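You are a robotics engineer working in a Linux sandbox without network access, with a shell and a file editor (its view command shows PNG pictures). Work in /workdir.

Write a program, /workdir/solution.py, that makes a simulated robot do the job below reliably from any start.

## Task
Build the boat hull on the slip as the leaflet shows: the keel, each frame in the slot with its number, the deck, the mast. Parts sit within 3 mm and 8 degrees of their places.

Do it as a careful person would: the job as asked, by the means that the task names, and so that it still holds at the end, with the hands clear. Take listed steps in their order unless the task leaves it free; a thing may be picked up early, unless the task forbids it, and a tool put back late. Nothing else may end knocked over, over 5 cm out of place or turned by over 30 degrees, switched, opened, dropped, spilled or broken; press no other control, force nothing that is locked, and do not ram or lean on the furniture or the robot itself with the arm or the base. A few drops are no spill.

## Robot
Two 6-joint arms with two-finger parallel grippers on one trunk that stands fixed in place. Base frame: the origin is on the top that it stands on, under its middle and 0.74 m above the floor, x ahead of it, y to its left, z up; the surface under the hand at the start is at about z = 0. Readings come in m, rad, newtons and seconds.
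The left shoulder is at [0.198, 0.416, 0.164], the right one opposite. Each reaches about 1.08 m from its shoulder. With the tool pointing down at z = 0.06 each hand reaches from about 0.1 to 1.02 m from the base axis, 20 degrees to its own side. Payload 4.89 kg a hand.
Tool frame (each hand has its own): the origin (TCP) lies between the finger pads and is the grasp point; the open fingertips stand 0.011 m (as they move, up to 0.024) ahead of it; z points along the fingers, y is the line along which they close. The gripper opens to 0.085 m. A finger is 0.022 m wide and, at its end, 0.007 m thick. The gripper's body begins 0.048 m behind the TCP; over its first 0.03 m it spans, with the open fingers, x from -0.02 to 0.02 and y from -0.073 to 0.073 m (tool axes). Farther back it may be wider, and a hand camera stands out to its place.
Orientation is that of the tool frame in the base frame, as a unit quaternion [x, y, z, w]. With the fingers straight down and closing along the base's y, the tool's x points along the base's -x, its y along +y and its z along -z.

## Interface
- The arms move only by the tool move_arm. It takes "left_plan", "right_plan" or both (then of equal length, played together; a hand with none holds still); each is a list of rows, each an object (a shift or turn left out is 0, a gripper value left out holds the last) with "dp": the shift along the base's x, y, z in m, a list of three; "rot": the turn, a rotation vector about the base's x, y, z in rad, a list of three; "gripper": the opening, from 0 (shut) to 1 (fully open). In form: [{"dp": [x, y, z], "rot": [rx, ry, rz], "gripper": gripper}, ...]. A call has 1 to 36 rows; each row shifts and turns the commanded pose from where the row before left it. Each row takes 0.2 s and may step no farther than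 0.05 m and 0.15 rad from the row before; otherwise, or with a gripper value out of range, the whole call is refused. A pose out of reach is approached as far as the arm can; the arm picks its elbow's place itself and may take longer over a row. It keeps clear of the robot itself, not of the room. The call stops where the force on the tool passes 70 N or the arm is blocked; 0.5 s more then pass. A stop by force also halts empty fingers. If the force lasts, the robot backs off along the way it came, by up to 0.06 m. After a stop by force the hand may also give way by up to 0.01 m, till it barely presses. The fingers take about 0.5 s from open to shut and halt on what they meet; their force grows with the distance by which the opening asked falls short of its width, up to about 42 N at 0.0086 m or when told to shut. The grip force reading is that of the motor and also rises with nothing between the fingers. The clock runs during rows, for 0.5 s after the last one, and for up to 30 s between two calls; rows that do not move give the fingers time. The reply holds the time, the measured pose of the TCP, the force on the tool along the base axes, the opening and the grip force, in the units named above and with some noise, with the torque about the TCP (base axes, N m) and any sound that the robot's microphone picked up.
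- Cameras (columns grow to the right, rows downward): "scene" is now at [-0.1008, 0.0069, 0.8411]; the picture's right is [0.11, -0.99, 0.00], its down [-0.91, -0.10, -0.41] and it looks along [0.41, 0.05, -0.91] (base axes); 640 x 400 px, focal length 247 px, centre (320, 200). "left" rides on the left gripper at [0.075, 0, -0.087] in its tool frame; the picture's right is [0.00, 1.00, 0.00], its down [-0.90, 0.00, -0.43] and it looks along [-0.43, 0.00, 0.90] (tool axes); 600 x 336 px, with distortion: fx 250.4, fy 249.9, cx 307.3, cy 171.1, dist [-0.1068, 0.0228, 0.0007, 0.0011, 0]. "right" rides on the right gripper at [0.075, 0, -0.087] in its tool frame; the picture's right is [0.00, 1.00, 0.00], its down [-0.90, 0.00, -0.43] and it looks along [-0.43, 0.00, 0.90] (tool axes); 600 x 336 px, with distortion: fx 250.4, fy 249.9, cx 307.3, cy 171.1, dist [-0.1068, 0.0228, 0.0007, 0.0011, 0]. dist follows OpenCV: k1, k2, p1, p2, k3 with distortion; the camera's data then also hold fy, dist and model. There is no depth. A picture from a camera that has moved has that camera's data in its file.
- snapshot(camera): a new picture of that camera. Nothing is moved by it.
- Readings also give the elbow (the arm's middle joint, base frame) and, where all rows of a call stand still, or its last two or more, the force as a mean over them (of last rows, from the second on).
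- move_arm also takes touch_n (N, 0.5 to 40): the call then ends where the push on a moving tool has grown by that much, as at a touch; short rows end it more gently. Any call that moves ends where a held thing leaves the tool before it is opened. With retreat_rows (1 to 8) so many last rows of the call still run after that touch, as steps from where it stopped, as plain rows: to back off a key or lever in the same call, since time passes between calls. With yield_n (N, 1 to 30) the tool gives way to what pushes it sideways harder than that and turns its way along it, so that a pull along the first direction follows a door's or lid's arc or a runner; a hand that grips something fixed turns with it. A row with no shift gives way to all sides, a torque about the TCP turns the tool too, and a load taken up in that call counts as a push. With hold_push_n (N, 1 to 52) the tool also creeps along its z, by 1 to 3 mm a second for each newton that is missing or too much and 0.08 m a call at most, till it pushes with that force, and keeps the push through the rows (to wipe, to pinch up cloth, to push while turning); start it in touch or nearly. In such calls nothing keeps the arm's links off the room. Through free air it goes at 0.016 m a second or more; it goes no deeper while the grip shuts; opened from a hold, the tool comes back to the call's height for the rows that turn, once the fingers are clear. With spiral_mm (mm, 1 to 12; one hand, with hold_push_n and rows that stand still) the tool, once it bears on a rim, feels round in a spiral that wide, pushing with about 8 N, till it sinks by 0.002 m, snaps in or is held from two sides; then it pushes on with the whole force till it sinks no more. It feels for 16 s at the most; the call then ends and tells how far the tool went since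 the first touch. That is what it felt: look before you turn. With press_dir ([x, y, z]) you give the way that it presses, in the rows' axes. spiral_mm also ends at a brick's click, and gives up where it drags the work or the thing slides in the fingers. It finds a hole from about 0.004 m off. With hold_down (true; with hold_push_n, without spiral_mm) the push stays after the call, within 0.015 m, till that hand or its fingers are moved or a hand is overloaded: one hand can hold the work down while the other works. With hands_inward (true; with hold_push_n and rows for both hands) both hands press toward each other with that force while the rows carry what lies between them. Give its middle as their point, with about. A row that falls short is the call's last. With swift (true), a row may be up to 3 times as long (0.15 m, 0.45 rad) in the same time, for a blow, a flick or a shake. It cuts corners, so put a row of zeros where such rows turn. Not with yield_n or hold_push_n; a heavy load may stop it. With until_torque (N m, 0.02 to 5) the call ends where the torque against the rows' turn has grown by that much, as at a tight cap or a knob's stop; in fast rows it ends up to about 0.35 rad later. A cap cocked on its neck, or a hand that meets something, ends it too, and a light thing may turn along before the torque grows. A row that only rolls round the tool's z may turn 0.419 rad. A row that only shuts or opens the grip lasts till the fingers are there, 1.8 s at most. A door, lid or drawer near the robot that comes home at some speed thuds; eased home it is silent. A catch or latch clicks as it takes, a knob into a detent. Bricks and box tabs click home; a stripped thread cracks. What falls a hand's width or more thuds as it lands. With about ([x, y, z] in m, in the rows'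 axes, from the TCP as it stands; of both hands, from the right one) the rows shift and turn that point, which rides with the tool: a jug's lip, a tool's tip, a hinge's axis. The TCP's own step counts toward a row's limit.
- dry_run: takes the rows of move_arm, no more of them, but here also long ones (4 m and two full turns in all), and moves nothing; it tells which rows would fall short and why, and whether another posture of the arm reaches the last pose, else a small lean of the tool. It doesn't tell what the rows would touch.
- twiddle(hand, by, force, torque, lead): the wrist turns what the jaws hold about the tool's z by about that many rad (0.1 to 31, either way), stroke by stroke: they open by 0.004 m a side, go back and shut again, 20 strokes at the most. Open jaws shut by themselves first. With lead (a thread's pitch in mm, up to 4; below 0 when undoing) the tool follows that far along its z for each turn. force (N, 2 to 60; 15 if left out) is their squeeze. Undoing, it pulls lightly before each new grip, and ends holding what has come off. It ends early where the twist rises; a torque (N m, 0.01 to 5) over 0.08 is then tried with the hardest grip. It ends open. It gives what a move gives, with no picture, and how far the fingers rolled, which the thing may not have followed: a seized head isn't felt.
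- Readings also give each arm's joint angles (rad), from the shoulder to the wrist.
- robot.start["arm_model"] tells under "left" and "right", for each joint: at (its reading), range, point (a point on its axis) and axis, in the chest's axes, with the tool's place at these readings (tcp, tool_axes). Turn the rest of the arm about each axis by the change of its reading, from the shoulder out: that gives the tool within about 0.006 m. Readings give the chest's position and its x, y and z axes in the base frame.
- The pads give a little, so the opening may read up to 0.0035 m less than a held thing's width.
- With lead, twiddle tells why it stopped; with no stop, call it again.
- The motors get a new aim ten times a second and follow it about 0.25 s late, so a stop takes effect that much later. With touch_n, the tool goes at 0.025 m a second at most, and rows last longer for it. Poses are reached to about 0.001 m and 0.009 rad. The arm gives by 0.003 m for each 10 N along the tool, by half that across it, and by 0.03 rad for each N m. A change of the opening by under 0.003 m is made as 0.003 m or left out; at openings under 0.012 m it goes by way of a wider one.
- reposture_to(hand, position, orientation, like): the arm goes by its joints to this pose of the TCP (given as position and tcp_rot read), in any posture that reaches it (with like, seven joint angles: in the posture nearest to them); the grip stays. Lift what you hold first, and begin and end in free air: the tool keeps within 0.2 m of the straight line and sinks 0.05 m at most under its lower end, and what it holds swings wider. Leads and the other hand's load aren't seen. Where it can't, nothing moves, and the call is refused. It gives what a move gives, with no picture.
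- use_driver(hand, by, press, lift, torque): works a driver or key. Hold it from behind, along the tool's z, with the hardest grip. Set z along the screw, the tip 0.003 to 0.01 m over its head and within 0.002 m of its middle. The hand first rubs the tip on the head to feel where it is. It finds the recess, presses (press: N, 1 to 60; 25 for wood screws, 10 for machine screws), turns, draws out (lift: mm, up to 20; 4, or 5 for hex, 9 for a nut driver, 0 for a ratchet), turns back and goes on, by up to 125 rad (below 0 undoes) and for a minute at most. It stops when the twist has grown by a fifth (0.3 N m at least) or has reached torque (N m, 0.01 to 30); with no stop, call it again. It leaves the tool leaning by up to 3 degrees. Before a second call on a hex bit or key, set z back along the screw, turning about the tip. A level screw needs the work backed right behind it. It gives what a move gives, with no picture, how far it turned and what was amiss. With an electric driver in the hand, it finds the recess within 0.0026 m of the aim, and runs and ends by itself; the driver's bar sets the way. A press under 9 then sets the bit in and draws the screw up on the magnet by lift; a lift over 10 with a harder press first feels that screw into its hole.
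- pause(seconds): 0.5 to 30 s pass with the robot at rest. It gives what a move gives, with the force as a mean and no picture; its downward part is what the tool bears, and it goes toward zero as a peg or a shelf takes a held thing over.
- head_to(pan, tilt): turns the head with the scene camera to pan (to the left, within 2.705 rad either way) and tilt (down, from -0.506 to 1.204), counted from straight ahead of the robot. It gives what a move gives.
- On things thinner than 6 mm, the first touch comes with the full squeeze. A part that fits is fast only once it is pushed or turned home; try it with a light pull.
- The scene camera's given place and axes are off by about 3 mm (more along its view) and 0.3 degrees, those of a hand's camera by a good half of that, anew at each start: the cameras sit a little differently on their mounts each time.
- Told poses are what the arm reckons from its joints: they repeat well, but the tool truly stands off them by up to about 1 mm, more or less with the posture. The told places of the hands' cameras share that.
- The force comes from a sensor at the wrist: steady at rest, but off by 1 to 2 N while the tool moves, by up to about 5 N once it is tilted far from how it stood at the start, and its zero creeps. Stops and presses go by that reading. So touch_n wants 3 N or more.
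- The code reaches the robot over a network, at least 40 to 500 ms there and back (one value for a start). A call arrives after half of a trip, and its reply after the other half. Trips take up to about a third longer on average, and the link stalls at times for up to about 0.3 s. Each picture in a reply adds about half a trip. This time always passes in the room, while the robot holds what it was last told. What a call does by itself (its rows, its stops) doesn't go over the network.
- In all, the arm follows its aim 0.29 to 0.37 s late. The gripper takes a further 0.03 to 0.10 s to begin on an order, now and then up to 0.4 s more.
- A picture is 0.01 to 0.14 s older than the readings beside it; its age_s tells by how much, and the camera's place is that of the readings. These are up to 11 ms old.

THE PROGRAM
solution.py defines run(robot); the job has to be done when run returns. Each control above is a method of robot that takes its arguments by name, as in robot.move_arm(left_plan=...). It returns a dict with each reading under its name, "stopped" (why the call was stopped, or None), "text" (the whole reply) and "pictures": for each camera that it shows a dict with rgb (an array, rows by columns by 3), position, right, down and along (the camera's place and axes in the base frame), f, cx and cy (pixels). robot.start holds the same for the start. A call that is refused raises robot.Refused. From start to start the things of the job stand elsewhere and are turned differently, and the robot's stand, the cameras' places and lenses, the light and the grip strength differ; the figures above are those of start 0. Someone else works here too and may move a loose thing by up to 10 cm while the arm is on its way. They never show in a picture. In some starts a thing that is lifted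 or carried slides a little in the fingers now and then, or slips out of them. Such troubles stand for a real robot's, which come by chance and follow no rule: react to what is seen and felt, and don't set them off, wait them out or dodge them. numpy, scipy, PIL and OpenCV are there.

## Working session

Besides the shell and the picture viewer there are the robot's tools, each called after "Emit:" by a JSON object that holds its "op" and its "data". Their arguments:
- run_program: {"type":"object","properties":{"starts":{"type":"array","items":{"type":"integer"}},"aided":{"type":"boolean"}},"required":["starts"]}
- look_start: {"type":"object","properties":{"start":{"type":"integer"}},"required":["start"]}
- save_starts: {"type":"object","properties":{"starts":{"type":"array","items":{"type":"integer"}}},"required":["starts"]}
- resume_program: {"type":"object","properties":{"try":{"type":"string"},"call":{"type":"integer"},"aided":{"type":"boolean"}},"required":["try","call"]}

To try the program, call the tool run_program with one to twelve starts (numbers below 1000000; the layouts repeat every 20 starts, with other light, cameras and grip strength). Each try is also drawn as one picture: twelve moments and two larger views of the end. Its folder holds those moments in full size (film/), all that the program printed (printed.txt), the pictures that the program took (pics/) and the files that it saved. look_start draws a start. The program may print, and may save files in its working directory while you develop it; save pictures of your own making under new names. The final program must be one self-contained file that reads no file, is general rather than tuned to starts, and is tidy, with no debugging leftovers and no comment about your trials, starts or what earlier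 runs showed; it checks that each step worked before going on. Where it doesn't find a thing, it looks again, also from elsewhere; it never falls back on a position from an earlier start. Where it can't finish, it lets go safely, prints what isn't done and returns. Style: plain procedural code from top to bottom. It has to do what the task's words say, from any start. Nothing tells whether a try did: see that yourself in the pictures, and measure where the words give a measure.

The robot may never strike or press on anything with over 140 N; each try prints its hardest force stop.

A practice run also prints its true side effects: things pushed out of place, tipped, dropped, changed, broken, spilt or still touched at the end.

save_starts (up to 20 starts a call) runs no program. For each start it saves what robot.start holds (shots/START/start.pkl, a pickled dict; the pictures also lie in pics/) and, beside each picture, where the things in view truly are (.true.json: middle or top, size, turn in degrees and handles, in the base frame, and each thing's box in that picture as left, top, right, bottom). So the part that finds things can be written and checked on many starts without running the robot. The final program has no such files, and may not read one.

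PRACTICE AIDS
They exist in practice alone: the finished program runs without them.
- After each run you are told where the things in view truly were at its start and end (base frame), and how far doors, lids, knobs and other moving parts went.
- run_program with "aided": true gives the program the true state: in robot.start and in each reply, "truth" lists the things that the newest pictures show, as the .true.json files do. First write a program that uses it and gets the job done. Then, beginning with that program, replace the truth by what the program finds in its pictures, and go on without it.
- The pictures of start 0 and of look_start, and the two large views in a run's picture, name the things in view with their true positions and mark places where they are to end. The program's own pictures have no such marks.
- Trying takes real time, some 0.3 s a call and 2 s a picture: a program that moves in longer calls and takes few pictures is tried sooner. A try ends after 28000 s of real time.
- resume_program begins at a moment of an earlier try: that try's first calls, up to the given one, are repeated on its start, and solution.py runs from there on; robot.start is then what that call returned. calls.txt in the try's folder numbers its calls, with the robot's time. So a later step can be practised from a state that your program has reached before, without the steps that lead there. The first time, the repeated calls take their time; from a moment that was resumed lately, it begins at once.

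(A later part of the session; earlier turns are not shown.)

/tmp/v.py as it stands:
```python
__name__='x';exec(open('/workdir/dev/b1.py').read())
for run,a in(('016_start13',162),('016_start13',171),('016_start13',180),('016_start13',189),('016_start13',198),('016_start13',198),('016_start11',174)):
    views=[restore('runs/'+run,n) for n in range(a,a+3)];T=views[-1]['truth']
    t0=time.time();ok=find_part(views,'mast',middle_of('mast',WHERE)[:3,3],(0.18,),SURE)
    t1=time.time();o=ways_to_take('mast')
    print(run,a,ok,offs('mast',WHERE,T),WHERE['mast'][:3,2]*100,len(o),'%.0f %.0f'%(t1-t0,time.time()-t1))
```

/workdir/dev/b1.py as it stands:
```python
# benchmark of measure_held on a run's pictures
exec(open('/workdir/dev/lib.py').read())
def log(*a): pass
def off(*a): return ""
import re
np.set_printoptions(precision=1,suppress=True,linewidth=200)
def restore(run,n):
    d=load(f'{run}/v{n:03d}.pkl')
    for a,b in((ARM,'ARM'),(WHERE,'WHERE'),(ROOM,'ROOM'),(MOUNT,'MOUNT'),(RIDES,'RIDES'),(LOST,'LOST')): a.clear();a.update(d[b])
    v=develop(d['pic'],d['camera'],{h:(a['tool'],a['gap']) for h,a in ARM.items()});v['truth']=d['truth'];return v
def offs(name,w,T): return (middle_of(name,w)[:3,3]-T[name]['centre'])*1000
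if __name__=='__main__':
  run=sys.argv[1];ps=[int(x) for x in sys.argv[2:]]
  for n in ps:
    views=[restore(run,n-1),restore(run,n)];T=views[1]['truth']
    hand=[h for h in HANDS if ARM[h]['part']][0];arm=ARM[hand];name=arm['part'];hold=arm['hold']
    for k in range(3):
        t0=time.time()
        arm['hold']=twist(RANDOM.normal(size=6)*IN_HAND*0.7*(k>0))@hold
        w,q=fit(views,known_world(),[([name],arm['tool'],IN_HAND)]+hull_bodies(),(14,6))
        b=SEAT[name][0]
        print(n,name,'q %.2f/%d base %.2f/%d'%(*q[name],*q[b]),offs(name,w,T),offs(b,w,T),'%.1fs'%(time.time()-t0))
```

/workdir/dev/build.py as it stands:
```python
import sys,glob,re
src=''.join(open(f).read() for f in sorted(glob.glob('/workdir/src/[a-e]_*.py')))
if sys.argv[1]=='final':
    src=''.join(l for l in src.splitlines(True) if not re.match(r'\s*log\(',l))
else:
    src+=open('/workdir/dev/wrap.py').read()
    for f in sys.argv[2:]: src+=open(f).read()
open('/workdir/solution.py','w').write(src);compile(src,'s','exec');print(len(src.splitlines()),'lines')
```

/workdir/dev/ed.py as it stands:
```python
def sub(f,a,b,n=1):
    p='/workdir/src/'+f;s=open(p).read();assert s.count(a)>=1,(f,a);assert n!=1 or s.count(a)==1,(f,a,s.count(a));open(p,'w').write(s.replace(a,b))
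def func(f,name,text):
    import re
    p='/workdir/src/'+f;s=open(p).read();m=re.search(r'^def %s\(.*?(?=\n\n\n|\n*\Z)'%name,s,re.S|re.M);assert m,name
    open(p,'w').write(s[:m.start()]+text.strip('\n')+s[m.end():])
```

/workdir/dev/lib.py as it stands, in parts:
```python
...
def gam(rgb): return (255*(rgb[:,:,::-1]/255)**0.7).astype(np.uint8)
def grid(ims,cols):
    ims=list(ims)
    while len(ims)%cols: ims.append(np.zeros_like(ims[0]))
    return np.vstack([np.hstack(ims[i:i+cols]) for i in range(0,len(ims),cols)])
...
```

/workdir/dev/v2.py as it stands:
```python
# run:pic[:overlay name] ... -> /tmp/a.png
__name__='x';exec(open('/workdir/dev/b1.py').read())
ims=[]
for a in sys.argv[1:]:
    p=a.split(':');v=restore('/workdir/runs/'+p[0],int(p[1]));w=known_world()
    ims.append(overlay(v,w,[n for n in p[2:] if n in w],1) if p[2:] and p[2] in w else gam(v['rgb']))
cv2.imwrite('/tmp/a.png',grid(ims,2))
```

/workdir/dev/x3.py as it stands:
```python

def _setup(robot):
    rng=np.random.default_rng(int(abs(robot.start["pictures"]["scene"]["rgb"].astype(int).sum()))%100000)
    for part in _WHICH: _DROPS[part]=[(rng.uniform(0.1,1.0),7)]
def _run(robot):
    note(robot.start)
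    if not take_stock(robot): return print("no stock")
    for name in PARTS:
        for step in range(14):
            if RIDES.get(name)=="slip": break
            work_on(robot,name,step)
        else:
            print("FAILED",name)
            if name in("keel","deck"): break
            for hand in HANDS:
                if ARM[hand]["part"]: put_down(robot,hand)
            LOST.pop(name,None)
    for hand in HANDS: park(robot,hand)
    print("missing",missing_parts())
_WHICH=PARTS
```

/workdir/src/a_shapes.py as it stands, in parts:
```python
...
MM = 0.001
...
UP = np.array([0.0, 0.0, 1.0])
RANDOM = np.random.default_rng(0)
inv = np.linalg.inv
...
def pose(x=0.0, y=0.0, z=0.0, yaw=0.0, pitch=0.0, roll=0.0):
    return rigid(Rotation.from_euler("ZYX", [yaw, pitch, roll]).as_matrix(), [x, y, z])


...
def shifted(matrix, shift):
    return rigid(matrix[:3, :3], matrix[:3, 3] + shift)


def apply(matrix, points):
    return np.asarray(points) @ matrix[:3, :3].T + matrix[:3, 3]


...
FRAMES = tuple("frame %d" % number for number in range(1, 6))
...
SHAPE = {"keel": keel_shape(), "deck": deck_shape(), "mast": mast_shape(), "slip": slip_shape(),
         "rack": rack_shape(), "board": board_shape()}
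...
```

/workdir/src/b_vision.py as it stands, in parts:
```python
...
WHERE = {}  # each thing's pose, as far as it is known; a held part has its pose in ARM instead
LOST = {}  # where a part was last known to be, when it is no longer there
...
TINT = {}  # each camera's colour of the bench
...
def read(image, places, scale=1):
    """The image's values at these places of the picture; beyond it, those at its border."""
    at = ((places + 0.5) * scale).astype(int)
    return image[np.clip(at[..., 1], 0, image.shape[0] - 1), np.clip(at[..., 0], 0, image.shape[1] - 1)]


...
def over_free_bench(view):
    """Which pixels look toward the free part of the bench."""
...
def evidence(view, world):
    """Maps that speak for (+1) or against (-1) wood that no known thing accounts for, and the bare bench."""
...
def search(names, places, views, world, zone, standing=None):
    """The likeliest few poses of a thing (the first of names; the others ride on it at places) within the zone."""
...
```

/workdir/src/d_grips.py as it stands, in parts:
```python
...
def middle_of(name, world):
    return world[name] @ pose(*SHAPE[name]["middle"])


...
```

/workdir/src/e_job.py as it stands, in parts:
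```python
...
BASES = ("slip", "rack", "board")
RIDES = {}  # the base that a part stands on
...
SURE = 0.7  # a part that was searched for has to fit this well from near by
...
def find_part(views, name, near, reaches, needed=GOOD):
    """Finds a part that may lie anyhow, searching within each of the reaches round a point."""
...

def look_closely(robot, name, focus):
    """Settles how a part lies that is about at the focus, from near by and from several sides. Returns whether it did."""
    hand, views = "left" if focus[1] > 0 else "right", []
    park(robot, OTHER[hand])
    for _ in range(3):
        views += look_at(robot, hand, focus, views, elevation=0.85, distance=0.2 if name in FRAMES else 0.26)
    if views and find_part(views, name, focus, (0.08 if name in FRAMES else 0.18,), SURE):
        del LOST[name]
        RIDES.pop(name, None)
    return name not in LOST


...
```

```bash
cd /workdir && cat > /tmp/e.py <<'EOF'
exec(open('/workdir/dev/ed.py').read())
sub('e_job.py','''def look_closely(robot, name, focus):''','''def settle(name):
    """Raises a part that seems a little sunk into the bench or a base's plate; a mast is rolled to have a level y."""
    cloud = apply(WHERE[name], SHAPE[name]["cloud"])
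    floor = np.zeros(len(cloud))
    for base in BASES:
        corner = np.abs(SHAPE[base]["faces"][1][0])
        floor[(np.abs(apply(inv(WHERE[base]), cloud)[:, :2]) < corner[:2] - 3 * MM).all(1)] = corner[2]
    WHERE[name] = shifted(WHERE[name], np.clip((floor - cloud[:, 2]).max(), 0, 2.5 * MM) * UP)
    if name == "mast":
        WHERE[name] = WHERE[name] @ pose(yaw=np.arctan2(WHERE[name][2, 1], WHERE[name][2, 0]))


def look_closely(robot, name, focus):''')
sub('e_job.py','''        del LOST[name]
        RIDES.pop(name, None)
''','''        del LOST[name]
        RIDES.pop(name, None)
        settle(name)
''')
EOF
python3 /tmp/e.py; sed -i 's/t1=time.time();o=/settle("mast");t1=time.time();o=/' /tmp/v.py; python3 /tmp/v.py
cat > dev/sum.py <<'EOF'
import os,sys,re,glob
for r in sys.argv[1:]:
  for run in sorted(glob.glob(f'/workdir/runs/{r}*')):
    L=open(run+'/log.txt').read().split('\n')
    n=lambda k:sum(k in l for l in L)
    P=[l for l in open(run+'/printed.txt').read().strip().split('\n') if 'slipped' not in l or not n('INJECT')]
    print('##',run.split('/')[-1],L[-2].strip(),'| dry',n(' dry '),'noway',n('no way'),'lineups',n('line up'),'|',' / '.join(P)[:200])
    last='';shown=0;lastmv=None;seq={}
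    for l in L:
        m=re.search(r'== (.*) attempt (\d+) hand (\w+) lost (.*)',l)
        s=None
        if m: cur=m[1];seq.setdefault(cur,[l.split()[0]+' ']).append('L' if m[1] in m[4] else {'None':'p','left':'l','right':'r'}[m[3]])
        elif 'hand over' in l: seq[cur].append('H')
        elif 'INJECT' in l: seq[cur].append('!')
        elif ' drag ' in l: seq[cur].append('D')
        elif 'MOVED' in l and not re.search(r'180.0 -> .*180.0',l): s=l
        elif any(k in l for k in('missed','TEXT','Error','refused')): s=l
        elif 'STOP' in l and 'changed by as much' not in l and 'left the tool' not in l and 'sank' not in l: s=l
        elif 'spiral to' in l: s=last+' '+l[l.find('spiral'):]
        elif 'let go None' in l or l.endswith('None') and ' held ' in l: s=l
        elif 'seat error' in l and 'let go' in last:
            e=[float(x) for x in re.findall(r'-?\d+\.\d*',l.split('[',1)[1])]
            if max(map(abs,e[:3]))>2.3 or e[6]>2.8: s=l
        if s and 'MOVED' in s:
            k=s.split()[1]
            if k==lastmv: s=None
            lastmv=k
        if s:
            shown+=1
            if shown<=int(os.environ.get('N',14)): print('  ',re.sub(r' +',' ',s)[:130])
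        if 'STOP' not in l: last=l
    odd={k:''.join(v) for k,v in seq.items() if len(v)>3}
    if odd: print('  ',' | '.join(k+' @'+v for k,v in odd.items()))
EOF
python3 dev/build.py dev dev/x3.py
```

```text
016_start13 162 True [-0.5 -0.9  0.2] [85.4 52.1  0.5] 8 4 1
016_start13 171 True [0.  0.  0.2] [85.6 51.7  0.4] 8 4 1
016_start13 180 True [-0.7 -1.1  0.1] [85.8 51.4  0.4] 8 4 1
016_start13 189 True [ 0.3 -0.5  0.1] [85.9 51.3  0.4] 4 4 1
016_start13 198 True [-0.7  0.   0. ] [86.  51.   0.1] 26 4 14
016_start13 198 True [0.1 0.2 0. ] [86.  51.   0.1] 26 4 13
016_start11 174 True [-0.5  0.6  0.4] [76.6 64.  -6.1] 10 5 2
1844 lines
```

Emit:
{"op": "run_program", "data": {"starts": [14,15,16,17], "aided": true}}

```text
start 14: the program ran to its end; ended at 1928 s after 914 calls; force stops 3, the hardest at 70 N; side effects: none; picture: runs/017_start14/film.png
truly, at the start (base frame, m): building slip middle [0.294, -0.094, 0.025], turned 175.0 degrees; boat keel middle [0.34, -0.214, 0.051], turned 4.0 degrees; bow frame middle [0.391, 0.292, 0.038], turned -89.0 degrees; fore frame middle [0.253, 0.29, 0.038], turned -89.0 degrees; midship frame middle [0.437, 0.292, 0.038], turned -89.0 degrees; aft frame middle [0.345, 0.291, 0.038], turned -89.0 degrees; stern frame middle [0.299, 0.29, 0.038], turned -89.0 degrees; boat deck middle [0.374, -0.393, 0.021], turned -95.0 degrees; boat mast middle [0.223, -0.369, 0.099], turned -86.0 degrees; leaflet middle [0.623, 0.003, 0.133], turned -93.0 degrees; pear bowl blank middle [0.68, 0.465, 0.021], turned -171.0 degrees; oak bowl blank middle [0.665, 0.585, 0.017], turned -126.0 degrees; keel and deck board middle [0.344, -0.28, 0.017], turned -86.0 degrees; frame rack board middle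 [0.345, 0.291, 0.016], turned -89.0 degrees; lime spindle blank middle [0.663, -0.45, 0.023], turned -169.0 degrees
truly, at the end (base frame, m): building slip middle [0.295, -0.094, 0.025], turned 175.0 degrees; boat keel middle [0.29, -0.094, 0.055], turned 175.0 degrees; bow frame middle [0.212, -0.086, 0.058], turned 85.0 degrees; fore frame middle [0.255, -0.09, 0.058], turned 85.0 degrees; midship frame middle [0.299, -0.094, 0.058], turned 85.0 degrees; aft frame middle [0.343, -0.098, 0.058], turned 85.0 degrees; stern frame middle [0.387, -0.102, 0.058], turned 84.0 degrees; boat deck middle [0.29, -0.094, 0.101], turned 175.0 degrees; boat mast middle [0.277, -0.092, 0.135], turned -38.0 degrees; frame rack board middle [0.347, 0.291, 0.016], turned -89.0 degrees; keel and deck board middle [0.343, -0.28, 0.017], turned -86.0 degrees; lime spindle blank middle [0.663, -0.45, 0.023], turned -169.0 degrees; pear bowl blank middle [0.68, 0.465, 0.021], turned -171.0 degrees; cherry spindle blank middle [0.655, -0.535, 0.018], turned 174.0 degrees
The keel slipped out of the right hand.
The frame 1 slipped out of the left hand.
The frame 2 slipped out of the left hand.
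The frame 3 slipped out of the left hand.
The frame 4 slipped out of the left hand.
The frame 5 slipped out of the left hand.
The deck slipped out of the right hand.
The mast slipped out of the right hand.
missing []

start 15: the program ran to its end; ended at 1723 s after 846 calls; force stops 0; side effects: none; picture: runs/017_start15/film.png
truly, at the start (base frame, m): building slip middle [0.348, 0.027, 0.025], turned -176.0 degrees; boat keel middle [0.338, -0.326, 0.051], turned 2.0 degrees; bow frame middle [0.386, 0.195, 0.038], turned -86.0 degrees; fore frame middle [0.249, 0.185, 0.038], turned -86.0 degrees; midship frame middle [0.432, 0.199, 0.038], turned -86.0 degrees; aft frame middle [0.34, 0.192, 0.038], turned -86.0 degrees; stern frame middle [0.295, 0.189, 0.038], turned -86.0 degrees; boat deck middle [0.387, -0.455, 0.021], turned -167.0 degrees; leaflet middle [0.643, -0.087, 0.133], turned -90.0 degrees; pear bowl blank middle [0.68, 0.365, 0.021], turned -171.0 degrees; oak bowl blank middle [0.665, 0.485, 0.017], turned -126.0 degrees; leaflet middle [0.569, 0.835, 0.303], turned -90.0 degrees
truly, at the end (base frame, m): building slip middle [0.348, 0.027, 0.025], turned -176.0 degrees; boat keel middle [0.342, 0.027, 0.055], turned -176.0 degrees; bow frame middle [0.122, 0.153, 0.003], turned -49.0 degrees; fore frame middle [0.308, 0.025, 0.058], turned -86.0 degrees; midship frame middle [0.352, 0.028, 0.058], turned -86.0 degrees; aft frame middle [0.395, 0.031, 0.058], turned -86.0 degrees; stern frame middle [0.439, 0.033, 0.058], turned -87.0 degrees; boat deck middle [0.342, 0.027, 0.101], turned -176.0 degrees; boat mast middle [0.327, 0.026, 0.135], turned 12.0 degrees; keel and deck board middle [0.339,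 -0.392, 0.017], turned -88.0 degrees; frame rack board middle [0.341, 0.192, 0.016], turned -86.0 degrees; pear bowl blank middle [0.68, 0.365, 0.021], turned -171.0 degrees; leaflet middle [0.643, -0.087, 0.133], turned -90.0 degrees; lime spindle blank middle [0.663, -0.55, 0.023], turned -169.0 degrees
The keel slipped out of the right hand.
The frame 1 slipped out of the left hand.
FAILED frame 1
The frame 2 slipped out of the left hand.
The frame 3 slipped out of the left hand.
The frame 4 slipped out of the left hand.
The frame 5 slipped out of the left hand.
The deck slipped out of the right hand.
The mast slipped out of the right hand.
missing ['frame 1']

start 16: the program ran to its end; ended at 1749 s after 1029 calls; force stops 0; side effects: none; picture: runs/017_start16/film.png
truly, at the start (base frame, m): building slip middle [0.297, 0.068, 0.025], turned -121.0 degrees; boat keel middle [0.366, -0.164, 0.051], turned 0.0 degrees; bow frame middle [0.403, 0.332, 0.038], turned -89.0 degrees; fore frame middle [0.265, 0.329, 0.038], turned -89.0 degrees; midship frame middle [0.449, 0.333, 0.038], turned -89.0 degrees; aft frame middle [0.357, 0.331, 0.038], turned -89.0 degrees; stern frame middle [0.311, 0.33, 0.038], turned -89.0 degrees; boat deck middle [0.364, -0.257, 0.021], turned 180.0 degrees; boat mast middle [0.239, -0.31, 0.099], turned -90.0 degrees; leaflet middle [0.63, 0.06, 0.133], turned -90.0 degrees; frame rack board middle [0.357, 0.331, 0.016], turned -89.0 degrees; keel and deck board middle [0.365, -0.23, 0.017], turned -90.0 degrees; pear bowl blank middle [0.68, 0.515, 0.021], turned -171.0 degrees
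truly, at the end (base frame, m): 
The keel slipped out of the left hand.
The frame 1 slipped out of the left hand.
The frame 2 slipped out of the left hand.
The frame 3 slipped out of the left hand.
The frame 4 slipped out of the left hand.
The frame 4 slipped out of the left hand.
The frame 5 slipped out of the left hand.
FAILED frame 5
The deck slipped out of the right hand.
CRASH  _, quality = fit(views, WHERE, [([name], middle_of(name, WHERE), IN_PLACE)], sweeps=())
                                             ~~~~~~~~~^^^^^^^^^^^^^
  File "solution.py", line 1035, in middle_of
    return world[name] @ pose(*SHAPE[name]["middle"])
           ~~~~~^^^^^^
KeyError: 'frame 5'

start 17: the program ran to its end; ended at 1256 s after 760 calls; force stops 0; side effects: none; picture: runs/017_start17/film.png
truly, at the start (base frame, m): building slip middle [0.286, 0.025, 0.025], turned -82.0 degrees; boat keel middle [0.362, -0.221, 0.051], turned -3.0 degrees; bow frame middle [0.398, 0.282, 0.038], turned -93.0 degrees; fore frame middle [0.26, 0.288, 0.038], turned -93.0 degrees; midship frame middle [0.444, 0.279, 0.038], turned -93.0 degrees; aft frame middle [0.352, 0.284, 0.038], turned -93.0 degrees; stern frame middle [0.306, 0.286, 0.038], turned -93.0 degrees; boat deck middle [0.356, -0.314, 0.021], turned 177.0 degrees; boat mast middle [0.229, -0.361, 0.099], turned -93.0 degrees; leaflet middle [0.622, 0.051, 0.133], turned -93.0 degrees; frame rack board middle [0.352, 0.284, 0.016], turned -93.0 degrees; keel and deck board middle [0.358, -0.287, 0.017], turned -93.0 degrees; pear bowl blank middle [0.68, 0.465, 0.021], turned -171.0 degrees; lime spindle blank middle [0.663, -0.45, 0.023], turned -169.0 degrees
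truly, at the end (base frame, m): building slip middle [0.286, 0.025, 0.025], turned -82.0 degrees; boat keel middle [0.287, 0.021, 0.055], turned -82.0 degrees; bow frame middle [0.297, -0.057, 0.058], turned 8.0 degrees; fore frame middle [0.292, -0.014, 0.058], turned -172.0 degrees; midship frame middle [0.286, 0.03, 0.058], turned 8.0 degrees; aft frame middle [0.28, 0.074, 0.058], turned -172.0 degrees; stern frame middle [0.274, 0.117, 0.058], turned -172.0 degrees; boat deck middle [0.287, 0.021, 0.101], turned -82.0 degrees; boat mast middle [0.291, 0.009, 0.135], turned -46.0 degrees; frame rack board middle [0.35, 0.284, 0.016], turned -93.0 degrees; keel and deck board middle [0.358, -0.287, 0.017], turned -93.0 degrees; lime spindle blank middle [0.663, -0.45, 0.023], turned -169.0 degrees; pear bowl blank middle [0.68, 0.465, 0.021], turned -171.0 degrees; cherry spindle blank middle [0.655, -0.535, 0.018], turned 174.0 degrees
The keel slipped out of the right hand.
The frame 1 slipped out of the left hand.
The frame 2 slipped out of the left hand.
The frame 3 slipped out of the left hand.
The frame 4 slipped out of the left hand.
The frame 5 slipped out of the left hand.
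The deck slipped out of the right hand.
missing []
```

```bash
cd /workdir && N=25 python3 dev/sum.py 017
```

```text
## 017_start14 1928.1 #906 p235 END cpu 449 | dry 12 noway 2 lineups 20 | missing []
    416.8 #194 p50 lowered to 18.2 firm False spiral to 1.3
    561.3 #257 p64 STOP stopped in row 8 (left hand): the force on the tool passed its limit at 70 N (the readings are from after the
    649.8 #294 p73 MOVED frame 2 [0.287, 0.221, 0.01] -166.0 -> [0.288, 0.217, 0.009] -167.0 78
    649.8 #294 p73 STOP stopped in row 13 (left hand): the force on the tool passed its limit at 70 N (the readings are from after th
   1065.2 #489 p120 STOP stopped in row 5 (right hand): the force on the tool passed its limit at 70 N (the readings are from after t
   1562.2 #732 p184 MOVED frame 4 [0.343, -0.098, 0.058] 85.0 -> [0.343, -0.096, 0.058] 83.0 4
   1649.7 #772 p194 MOVED keel [0.29, -0.091, 0.055] 175.0 -> [0.29, -0.094, 0.055] 175.0 0
   1673.1 #787 p201 lowered to 9.6 firm False spiral to 2.1
   keel @92.0 pr!LprHl | frame 1 @278.8 pl!Lpr | frame 2 @435.8 pl!LpDLpDLLpDLprHl | frame 3 @943.6 pl!LpDLprHl | frame 4 @1207.4 pl!LplHr | frame 5 @1383.5 pl!Lpl | deck @1533.9 pr!Lpr | mast @1688.6 pr!LLpr
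## 017_start15 1723.1 #838 p224 END cpu 488 | dry 0 noway 0 lineups 16 | FAILED frame 1 / missing ['frame 1']
   1596.3 #775 p207 MOVED mast [0.215, -0.475, 0.099] -88.0 -> [0.214, -0.476, 0.099] -90.0 0
   1710.2 #831 p222 MOVED mast [0.33, 0.026, 0.135] 12.0 -> [0.327, 0.026, 0.135] 12.0 2
   1712.2 #834 p224 seat error mast [ 2.4 -0.2 0.3] [0. 1.7 0. ] proud 0.4
   keel @96.0 pr!LprHl | frame 1 @273.6 pl!LpLLLpLpLLpL | frame 2 @874.8 p!Lpr | frame 3 @1026.1 p!Lpl | frame 4 @1152.1 pl!Lpl | frame 5 @1285.6 pl!LplHr | deck @1444.4 pr!Lpr | mast @1575.0 pr!Lpr
## 017_start16 1749.4 #1022 p274 END cpu 547 | dry 19 noway 3 lineups 18 | FAILED frame 5 / CRASH  _, quality = fit(views, WHERE, [([name], middle_of(name, WHERE), IN_PLACE)], sweeps=()) /                                              ~~~~~~~~~^^^^^^^^^^^^^ /   File "solution
    296.5 #170 p43 MOVED frame 1 [0.37, 0.016, 0.003] 139.0 -> [0.372, 0.014, 0.003] 139.0 90
    296.5 #170 p43 missed, short 0.0006
   KeyError: 'frame 5'
   keel @72.2 pl!Lpr | frame 1 @200.9 pl!LpLplHr | frame 2 @418.8 pl!LplHr | frame 3 @563.7 pl!LprHl | frame 4 @716.5 pl!LpLplHr | frame 5 @920.1 pl!LLLLLLLpLLLL | deck @1669.9 pr!L
## 017_start17 1255.7 #752 p206 END cpu 325 | dry 0 noway 0 lineups 29 | missing []
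    319.4 #183 p48 MOVED frame 1 [0.41, 0.07, 0.003] -136.0 -> [0.45, 0.025, 0.003] -135.0 90
   1062.6 #621 p156 MOVED deck [0.377, -0.025, 0.019] -86.0 -> [0.419, -0.006, 0.013] -85.0 0
   1195.6 #702 p181 MOVED keel [0.287, 0.02, 0.055] -82.0 -> [0.29, 0.02, 0.055] -82.0 4
   1217.6 #723 p193 MOVED keel [0.289, 0.02, 0.055] -82.0 -> [0.285, 0.021, 0.055] -82.0 3
   1217.6 #724 p193 MOVED keel [0.285, 0.021, 0.055] -82.0 -> [0.288, 0.021, 0.055] -82.0 1
   keel @74.6 pr!LprHl | frame 1 @231.9 pl!LpLprHl | frame 2 @434.4 pl!LplHr | frame 3 @567.4 pl!LplHr | frame 4 @709.0 pl!Lpl | frame 5 @826.3 pl!LplHr | deck @964.2 pr!LpDLpr | mast @1159.5 pr!
```

```bash
cd /workdir && cat > dev/f.sh <<'EOF'
#!/bin/bash
awk -v a=$2 -v b=$3 '$1>=a && $1<=b' /workdir/runs/$1/log.txt | grep -v "  try \| dry \|check \|candidate \(slip\|rack\|board\)" | sed 's/  */ /g' | cut -c1-${W:-140}
EOF
chmod +x dev/f.sh; W=260 dev/f.sh 017_start14 520 570 | grep -v candidate;  W=260 dev/f.sh 017_start14 620 660 | grep -v candidate | tail -8;  W=260 dev/f.sh 017_start14 1040 1070 | grep -v candidate; echo; dev/f.sh 017_start15 330 520 | grep -v "candidate.*\[0\.[0-6]"| head -30; echo; dev/f.sh 017_start16 935 1010 | head -24; python3 dev/v2.py 017_start14:64:"frame 2" 017_start14:120:"frame 3" 017_start15:44 017_start15:46
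```

```text
 538.7 #252 p64 == frame 2 attempt 3 hand None lost []
 538.7 #252 p64 seat error frame 2 [-311.2 3.8 -46.6] [ 67.9 -45.1 -61.6] proud -11.5
 538.7 #252 p64 takes 0 options 0
 538.7 #252 p64 drag frame 2 left [0.288 0.217 0.037] [ 0. -0. -1.] [-0. -0.07 0. ]
 558.9 #256 p64 STOP stopped in row 5 (left hand): the force on the tool changed by as much as was asked; the commanded pose now li [[0.3, -1.1, 1.4]]
 561.3 #257 p64 STOP stopped in row 8 (left hand): the force on the tool passed its limit at 70 N (the readings are from after the [[-0.8, -0.3, 0.3]]
 563.3 #258 p64 == frame 2 attempt 4 hand None lost ['frame 2']
 625.5 #289 p73 == frame 2 attempt 5 hand None lost []
 625.5 #289 p73 seat error frame 2 [-314.1 4.7 -46.6] [ 68.2 -45.2 -61.8] proud -11.5
 625.5 #289 p73 takes 0 options 0
 625.5 #289 p73 drag frame 2 left [0.289 0.22 0.037] [ 0. -0. -1.] [-0. -0.07 0. ]
 646.3 #293 p73 STOP stopped in row 4 (left hand): the force on the tool changed by as much as was asked; the commanded pose now li [[-0.8, -0.4, 1.8]]
 649.8 #294 p73 MOVED frame 2 [0.287, 0.221, 0.01] -166.0 -> [0.288, 0.217, 0.009] -167.0 78
 649.8 #294 p73 STOP stopped in row 13 (left hand): the force on the tool passed its limit at 70 N (the readings are from after the [[-1.6, -0.2, 2.2]]
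 651.8 #295 p73 == frame 2 attempt 6 hand None lost ['frame 2']
1042.8 #484 p120 == frame 3 attempt 3 hand None lost []
1042.8 #484 p120 seat error frame 3 [-72. 68.6 -47.1] [-88.2 -67.3 51.8] proud 16.3
1042.8 #484 p120 takes 0 options 0
1042.8 #484 p120 drag frame 3 right [ 0.373 -0.028 0.038] [ 0. -0. -1.] [0. 0.04 0. ]
1063.4 #488 p120 STOP stopped in row 5 (right hand): the force on the tool changed by as much as was asked; the commanded pose now l [[0.5, 0.0, 1.3]]
1065.2 #489 p120 STOP stopped in row 5 (right hand): the force on the tool passed its limit at 70 N (the readings are from after the [[-0.3, 0.7, 0.8]]
1067.2 #490 p120 == frame 3 attempt 4 hand None lost ['frame 3']

 361.0 #181 p46 == frame 1 attempt 3 hand None lost []
 361.0 #181 p46 seat error frame 1 [-187.5 177.8 -18.8] [-1.6 0.4 0.5] proud -18.5
 361.0 #181 p46 takes 0 options 0
 361.0 #181 p46 == frame 1 attempt 4 hand None lost ['frame 1']
 436.3 #212 p55 == frame 1 attempt 5 hand None lost ['frame 1']

 939.2 #568 p149 shut on 0.0061 for 0.006
 941.0 #569 p149 == frame 5 attempt 1 hand left lost []
 941.0 #570 p149 INJECT drop frame 5 0.9494097418648668
 948.7 #572 p149 == frame 5 attempt 2 hand None lost ['frame 5']
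 966.5 #592 p155 candidate frame 5 [0.351 0.146 0.061] [0.38, 0.18] off(42.7 -184.9 -16.9 tilt 3/0) True
 966.5 #592 p155 candidate frame 5 [0.306 0.061 0.058] [0.73, 21.55] off(-1.5 -270.2 -20.4 tilt 13/0) True
 966.5 #592 p155 candidate frame 5 [0.365 0.171 0.027] [0.57, 3.73] off(56.6 -160.4 -51.4 tilt 22/0) True
 966.5 #592 p155 candidate frame 5 [0.362 0.176 0.036] [0.57, 10.06] off(53.8 -155.1 -41.5 tilt 74/0) True
 966.5 #592 p155 candidate frame 5 [0.359 0.176 0.038] [0.55, 7.39] off(51.3 -154.8 -40.0 tilt 91/0) True
 966.5 #592 p155 candidate frame 5 [0.325 0.104 0.06 ] [0.73, 22.45] off(17.4 -227.5 -17.9 tilt 6/0) True
 966.5 #592 p155 candidate frame 5 [0.307 0.06 0.059] [0.8, 26.65] off(-0.5 -270.7 -18.9 tilt 7/0) True
 966.5 #592 p155 candidate frame 5 [ 0.484 -0.257 0.011] [0.33, 0.0] off(176.5 -588.5 -67.0 tilt 71/0) True
 966.5 #592 p155 candidate frame 5 [ 0.481 -0.257 0.012] [0.72, 13.73] off(173.1 -587.9 -66.3 tilt 95/0) True
 966.5 #592 p155 candidate frame 5 [ 0.482 -0.257 0.008] [0.89, 18.1] off(174.4 -588.0 -69.6 tilt 103/0) True
 966.5 #592 p155 candidate frame 5 [ 0.351 -0.235 0.025] [0.45, 2.66] off(43.2 -565.7 -52.6 tilt 94/0) True
 966.5 #592 p155 candidate frame 5 [ 0.482 -0.26 0.012] [0.56, 6.01] off(174.0 -590.6 -66.0 tilt 85/0) True
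 966.5 #592 p155 candidate frame 5 [ 0.476 -0.255 0.013] [0.35, 0.0] off(168.2 -586.4 -65.4 tilt 90/0) True
 966.5 #592 p155 candidate frame 5 [0.307 0.061 0.059] [0.8, 25.86] off(-1.0 -270.3 -19.1 tilt 7/0) True
 966.5 #592 p155 candidate frame 5 [0.311 0.065 0.058] [0.41, 0.61] off(3.1 -265.6 -20.3 tilt 175/0) True
 966.5 #592 p155 candidate frame 5 [0.307 0.061 0.059] [0.78, 26.22] off(-0.9 -270.1 -19.1 tilt 7/0) True
 966.5 #592 p155 candidate frame 5 [0.302 0.067 0.059] [0.62, 4.98] off(-6.5 -264.2 -19.1 tilt 179/0) True
 992.7 #603 p158 candidate frame 5 [0.308 0.066 0.057] [0.31, 0.0] off(-0.1 -264.9 -20.5 tilt 6/0) True
 992.7 #603 p158 candidate frame 5 [ 0.252 -0.001 0.05 ] [0.34, 0.0] off(-56.1 -331.7 -28.5 tilt 84/0) True
 992.7 #603 p158 candidate frame 5 [0.259 0.003 0.05 ] [0.46, 1.83] off(-48.6 -327.6 -28.4 tilt 76/0) True
```

View /tmp/a.png

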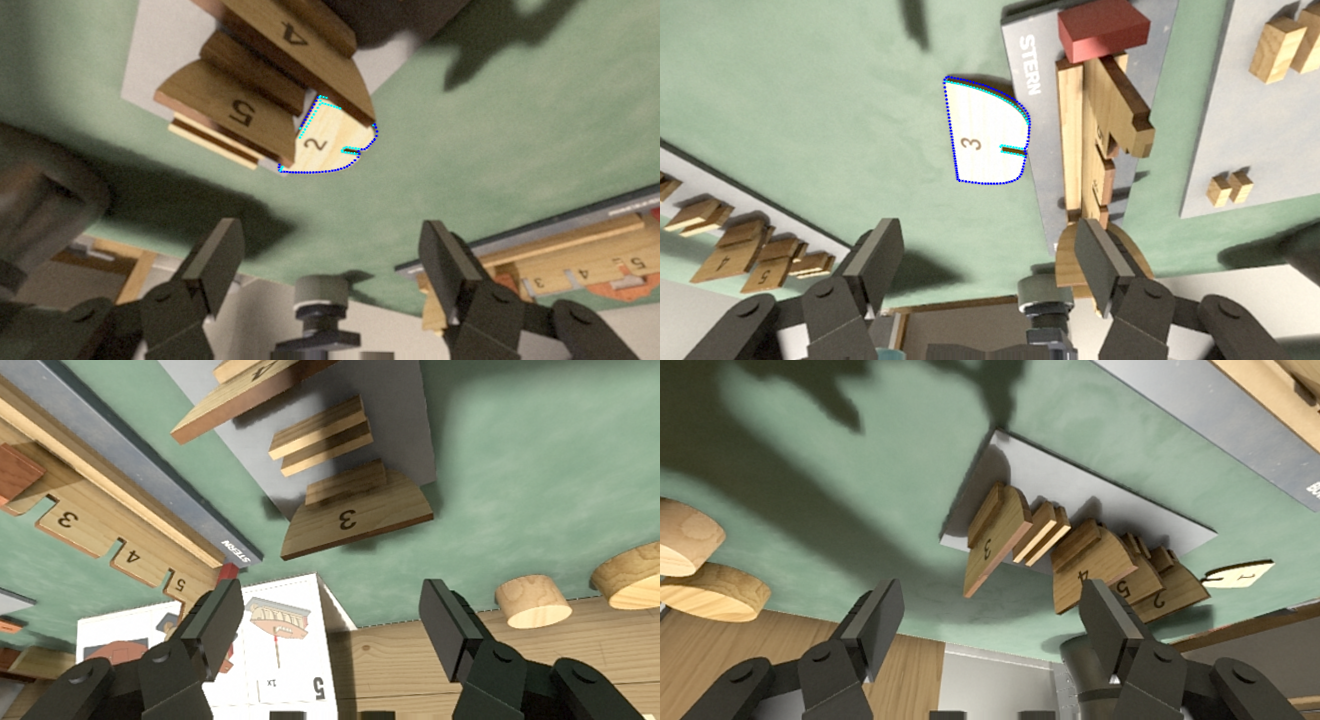

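```bash
cd /workdir && dev/f.sh 017_start15 300 362 | grep candidate | awk '{print $1,$3,$7,$8,$9,$10,$11,$12,$13,$14,$15,$16,$17,$18}' | head -40; ls runs/017_start16/film | tr '\n' ' '; grep -n "frame 5" runs/017_start16/log.txt | grep -i "moved\|take frame" | head -5;  dev/f.sh 017_start16 1000 1670 | grep "candidate.*\[\(0\.[789]\|1\.\)[0-9]*, [3-9][0-9]" | head
```

```text
324.0 p43 [0.27 0.02 0.061] [0.29, 0.0] off(147.5 -132.7 58.2 tilt 3/90) True 
324.0 p43 [0.312 0.021 0.059] [0.3, 0.0] off(190.0 -132.5 55.9 tilt 3/90) True 
324.0 p43 [0.299 0.023 0.025] [0.77, 21.5] off(177.0 -130.2 22.3 tilt 81/90) True 
324.0 p43 [0.293 0.024 0.027] [0.58, 8.1] off(171.2 -129.4 24.1 tilt 124/90) True 
324.0 p43 [0.298 0.025 0.029] [0.74, 21.68] off(176.0 -128.1 25.8 tilt 103/90) True 
324.0 p43 [0.326 0.027 0.036] [0.49, 2.77] off(204.1 -125.5 32.5 tilt 54/90) True 
324.0 p43 [0.388 0.031 0.027] [0.63, 11.02] off(266.1 -121.6 23.9 tilt 111/90) True 
324.0 p43 [0.298 0.025 0.031] [0.66, 14.36] off(175.5 -127.6 27.7 tilt 111/90) True 
324.0 p43 [0.439 0.195 0.022] [0.77, 32.35] off(316.6 42.1 19.5 tilt 68/90) True 
324.0 p43 [0.44 0.199 0.015] [0.79, 24.6] off(318.1 45.6 12.2 tilt 78/90) True 
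324.0 p43 [0.442 0.197 0.014] [0.69, 12.95] off(319.8 44.0 11.2 tilt 89/90) True 
324.0 p43 [0.44 0.184 0.02 ] [0.84, 33.28] off(318.1 30.6 16.9 tilt 107/90) True
324.0 p43 [0.439 0.204 0.017] [0.87, 27.65] off(317.3 50.9 13.8 tilt 94/90) True 
324.0 p43 [0.438 0.181 0.034] [0.57, 8.12] off(315.8 27.8 31.5 tilt 21/90) True 
324.0 p43 [0.441 0.183 0.017] [0.82, 25.22] off(318.9 29.6 13.6 tilt 107/90) False 
324.0 p43 [0.441 0.181 0.018] [0.67, 15.53] off(318.7 28.2 14.7 tilt 73/90) True 
324.0 p43 [0.441 0.182 0.017] [0.83, 27.04] off(318.9 29.5 13.8 tilt 107/90) False 
324.0 p43 [0.441 0.181 0.017] [0.68, 16.72] off(318.7 28.4 14.3 tilt 73/90) True 
361.0 p46 [0.439 0.182 0.019] [0.37, 0.06] off(316.7 29.0 16.1 tilt 105/90) True 
361.0 p46 [0.386 0.196 0.039] [0.38, 0.18] off(263.5 43.2 36.3 tilt 1/90) True 
361.0 p46 [0.428 0.22 0.04 ] [0.76, 25.76] off(305.7 66.6 36.8 tilt 5/90) True
361.0 p46 [0.434 0.213 0.036] [0.33, 0.0] off(311.7 60.1 33.1 tilt 54/90) True 
361.0 p46 [0.426 0.213 0.047] [0.47, 4.04] off(303.6 60.2 43.7 tilt 97/90) True 
361.0 p46 [0.382 0.196 0.022] [0.59, 11.72] off(260.3 43.5 18.9 tilt 81/90) True 
361.0 p46 [0.427 0.213 0.036] [0.53, 6.52] off(305.5 60.0 33.3 tilt 136/90) True 
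361.0 p46 [0.42 0.205 0.028] [0.58, 7.2] off(298.3 52.2 25.3 tilt 74/90) True 
361.0 p46 [0.429 0.222 0.039] [0.84, 35.85] off(307.4 68.5 36.2 tilt 1/90) True 
361.0 p46 [0.429 0.217 0.04 ] [0.53, 3.31] off(306.7 63.9 36.9 tilt 175/90) True
361.0 p46 [0.429 0.221 0.039] [0.86, 36.8] off(307.2 68.1 36.2 tilt 2/90) True 
361.0 p46 [0.43 0.221 0.041] [0.54, 4.24] off(308.3 67.7 37.9 tilt 178/90) True 
00_0s.png 01_49s.png 02_118s.png 03_194s.png 04_281s.png 05_397s.png 06_621s.png 07_859s.png 08_1060s.png 09_1249s.png 10_1542s.png 11_1749s.png 508: 920.1 #559 p148 take frame 5 left cost 0.0 [0.31  0.331 0.074] [ 0. -0. -1.]
800:1398.1 #831 p221 take frame 5 left cost 2.12 [0.374 0.17  0.037] [-0.42 -0.01 -0.91]
1431.4 #855 p228 candidate frame 5 [0.047 0.266 0.028] [0.82, 30.11] off(-261.4 -64.7 -50.1 tilt 74/0) True
1431.4 #855 p228 candidate frame 5 [0.044 0.267 0.029] [0.83, 32.36] off(-264.0 -63.9 -49.2 tilt 75/0) True
1562.8 #927 p249 candidate frame 5 [0.361 0.177 0.025] [0.71, 31.17] off(53.1 -154.1 -53.3 tilt 70/0) True
1562.8 #927 p249 candidate frame 5 [0.359 0.178 0.017] [0.81, 30.81] off(51.0 -152.5 -60.9 tilt 70/0) False
1621.0 #958 p258 candidate frame 5 [0.365 0.17 0.04 ] [0.78, 31.86] off(57.3 -161.4 -37.5 tilt 30/0) True
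```

View /workdir/runs/017_start16/film.png

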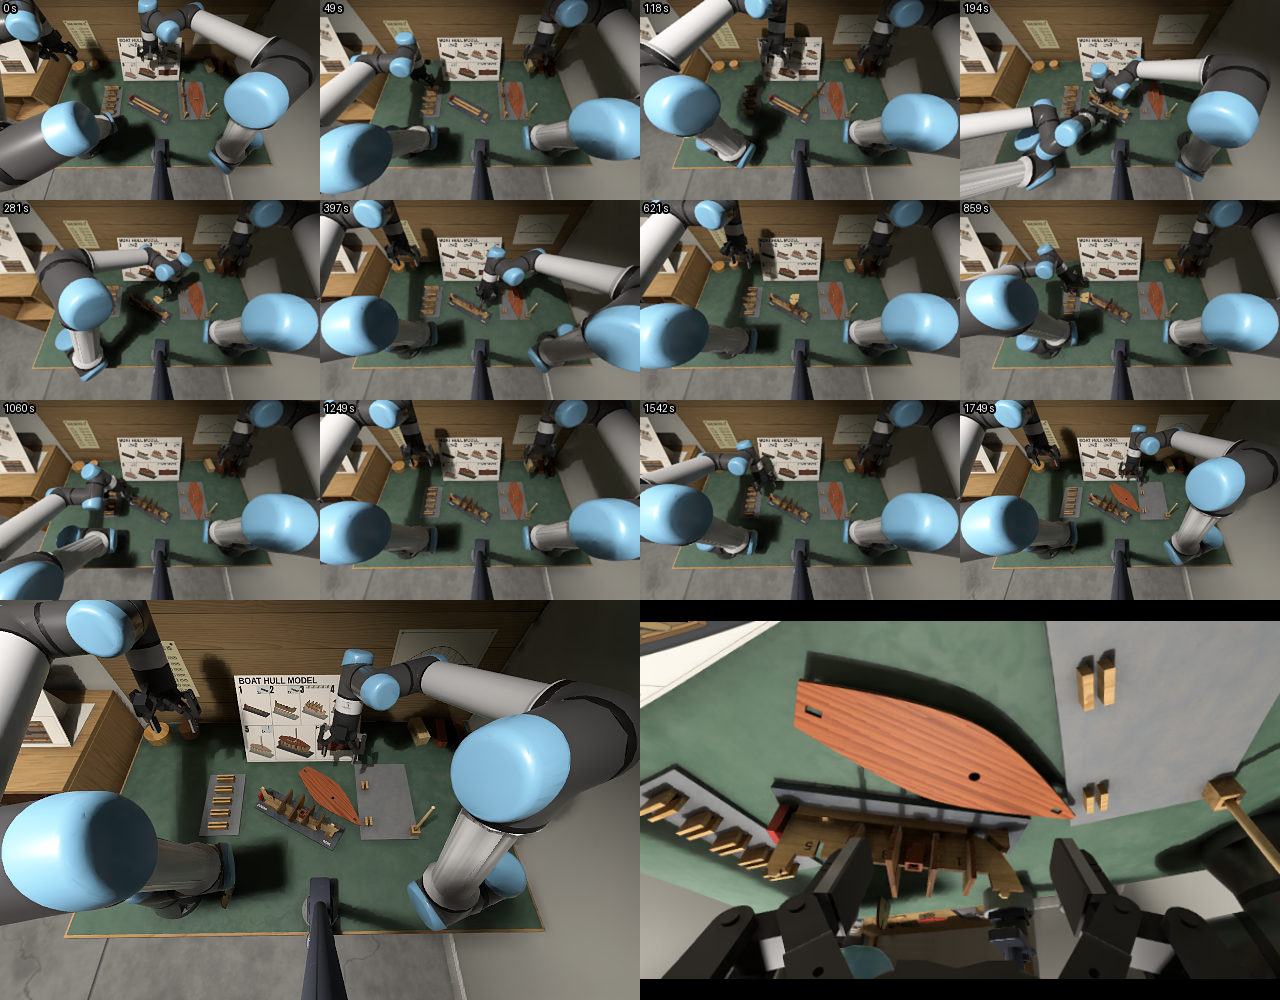

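```bash
cd /workdir && cat > /tmp/v.py <<'EOF'
__name__='x';exec(open('/workdir/dev/b1.py').read())
ims=[]
for n in list(range(38,44)):
    v=restore('runs/017_start15',n);e=evidence(v,WHERE)[...,0]
    im=gam(v['rgb']);im[e>0.3]=(255,0,255);im[~over_free_bench(v)]//=2;ims.append(cv2.resize(im,None,fx=.65,fy=.65,interpolation=cv2.INTER_AREA))
cv2.imwrite('/tmp/a.png',grid(ims,3))
EOF
python3 /tmp/v.py
```

```text
(no output)
```

View /tmp/a.png

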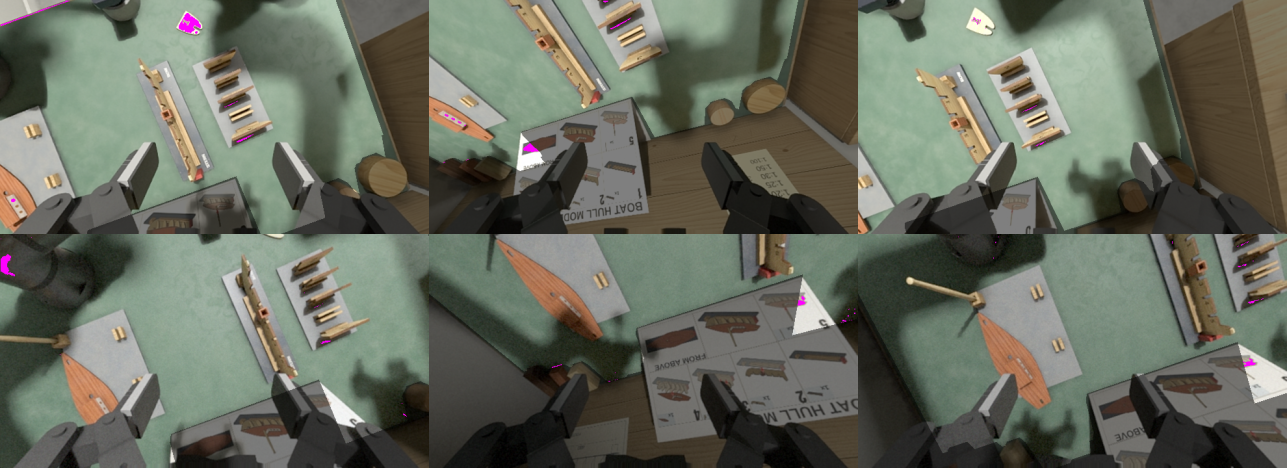

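```bash
cd /workdir && cat > dev/b6.py <<'EOF'
# benchmark of lost-part searches: runs... ; env X = extra file
import os;os.environ['OMP_NUM_THREADS']=os.environ['OPENBLAS_NUM_THREADS']='1'
__name__='x';exec(open('/workdir/dev/b1.py').read());__name__='__main__'
cv2.setNumThreads(1)
if os.environ.get('X'): exec(open(os.environ['X']).read())
def one(c):
    global RANDOM
    run,name,a,b,near=c;RANDOM=np.random.default_rng(a+int(os.environ.get('SEED',0)))
    views=[restore(run,n) for n in range(a,b+1)];T=views[-1]['truth'];t0=time.time()
    if b-a>2: WHERE.pop(name,None);ok=find_part(views,name,LOST[name],(0.12,1))
    else:
        f=middle_of(name,WHERE)[:3,3] if name in WHERE else LOST[name]*(1,1,0)+0.03*UP
        near=np.linalg.norm(f-T[name]['centre'])<0.06
        ok=find_part(views,name,f,(0.08 if name in FRAMES else 0.18,),SURE)
    e=np.linalg.norm(offs(name,WHERE,T)) if ok else -1
    tilt=abs(np.degrees(np.arccos(np.clip(WHERE[name][2,2],-1,1)))-T[name]['tilt']) if ok else 0
    kind='survey' if b-a>2 else 'close' if near else 'absent'
    res='none' if not ok else 'good' if e<4 and tilt<6 else 'near' if e<40 else 'false'
    return kind,res,'%s %s %d-%d e %.1f tilt %.0f'%(run[-11:],name,a,b,e,tilt),time.time()-t0
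C=[]
for run in sorted(sum([glob.glob('/workdir/runs/'+r+'*') for r in sys.argv[1:]],[])):
    last=0;cnt={}
    for l in open(run+'/log.txt'):
        m=re.search(r' p(\d+) +(==|candidate (keel|frame \d|deck|mast))',l)
        if m and int(m[1])!=last:
            if m[3] and last and int(m[1])-last in(3,6):
                cnt[m[3]]=cnt.get(m[3],0)+1
                if cnt[m[3]]<=int(os.environ.get('K',4)): C.append((run,m[3],last+1,int(m[1]),None))
            last=int(m[1])
import multiprocessing as mp,collections
with mp.Pool(2) as p: R=p.map(one,C,1)
print(sorted(collections.Counter(r[:2] for r in R).items()),'%.1fs'%np.mean([r[3] for r in R]))
for r in R:
    if r[:2] not in(('survey','good'),('survey','near'),('close','good'),('absent','none')): print(*r[:3])
EOF
cat > /tmp/v.py <<'EOF'
__name__='x';exec(open('/workdir/dev/b1.py').read())
np.set_printoptions(precision=2)
for run,n,xy in(('017_start15',40,(188,30)),('017_start15',38,(292,42)),('017_start14',120,(310,120)),('017_start14',64,(335,155))):
    v=restore('runs/'+run,n);print(v['rgb'][xy[1],xy[0]],v['wood'][xy[1],xy[0]],TINT[v['camera']])
EOF
python3 /tmp/v.py; time python3 dev/b6.py 016 017
```

```text
[255.   253.11 214.94] 0.6587396 [-0.18  0.18  5.11]
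[252.39 249.35 205.84] 0.7343377 [-0.19  0.18  5.04]
[253.51 252.48 231.94] 0.14455363 [-0.14  0.2   5.22]
[245.72 215.85 151.98] 0.87415427 [-0.12  0.27  4.92]
[(('absent', 'false'), 2), (('absent', 'none'), 5), (('close', 'good'), 58), (('survey', 'false'), 6), (('survey', 'good'), 55), (('survey', 'near'), 3), (('survey', 'none'), 1)] 7.9s
survey false 017_start14 frame 3 121-126 e 267.4 tilt 19
survey none 017_start14 mast 216-221 e -1.0 tilt 0
survey false 017_start15 frame 1 38-43 e 320.1 tilt 3
absent false 017_start15 frame 1 44-46 e 317.0 tilt 90
survey false 017_start15 frame 1 47-52 e 227.7 tilt 8
survey false 017_start16 frame 5 150-155 e 168.3 tilt 131
survey false 017_start16 frame 5 159-164 e 618.3 tilt 99
survey false 017_start16 deck 266-271 e 217.0 tilt 179
absent false 017_start16 deck 272-274 e 217.5 tilt 180
real	8m44.269s
user	17m10.847s
sys	0m2.625s
```

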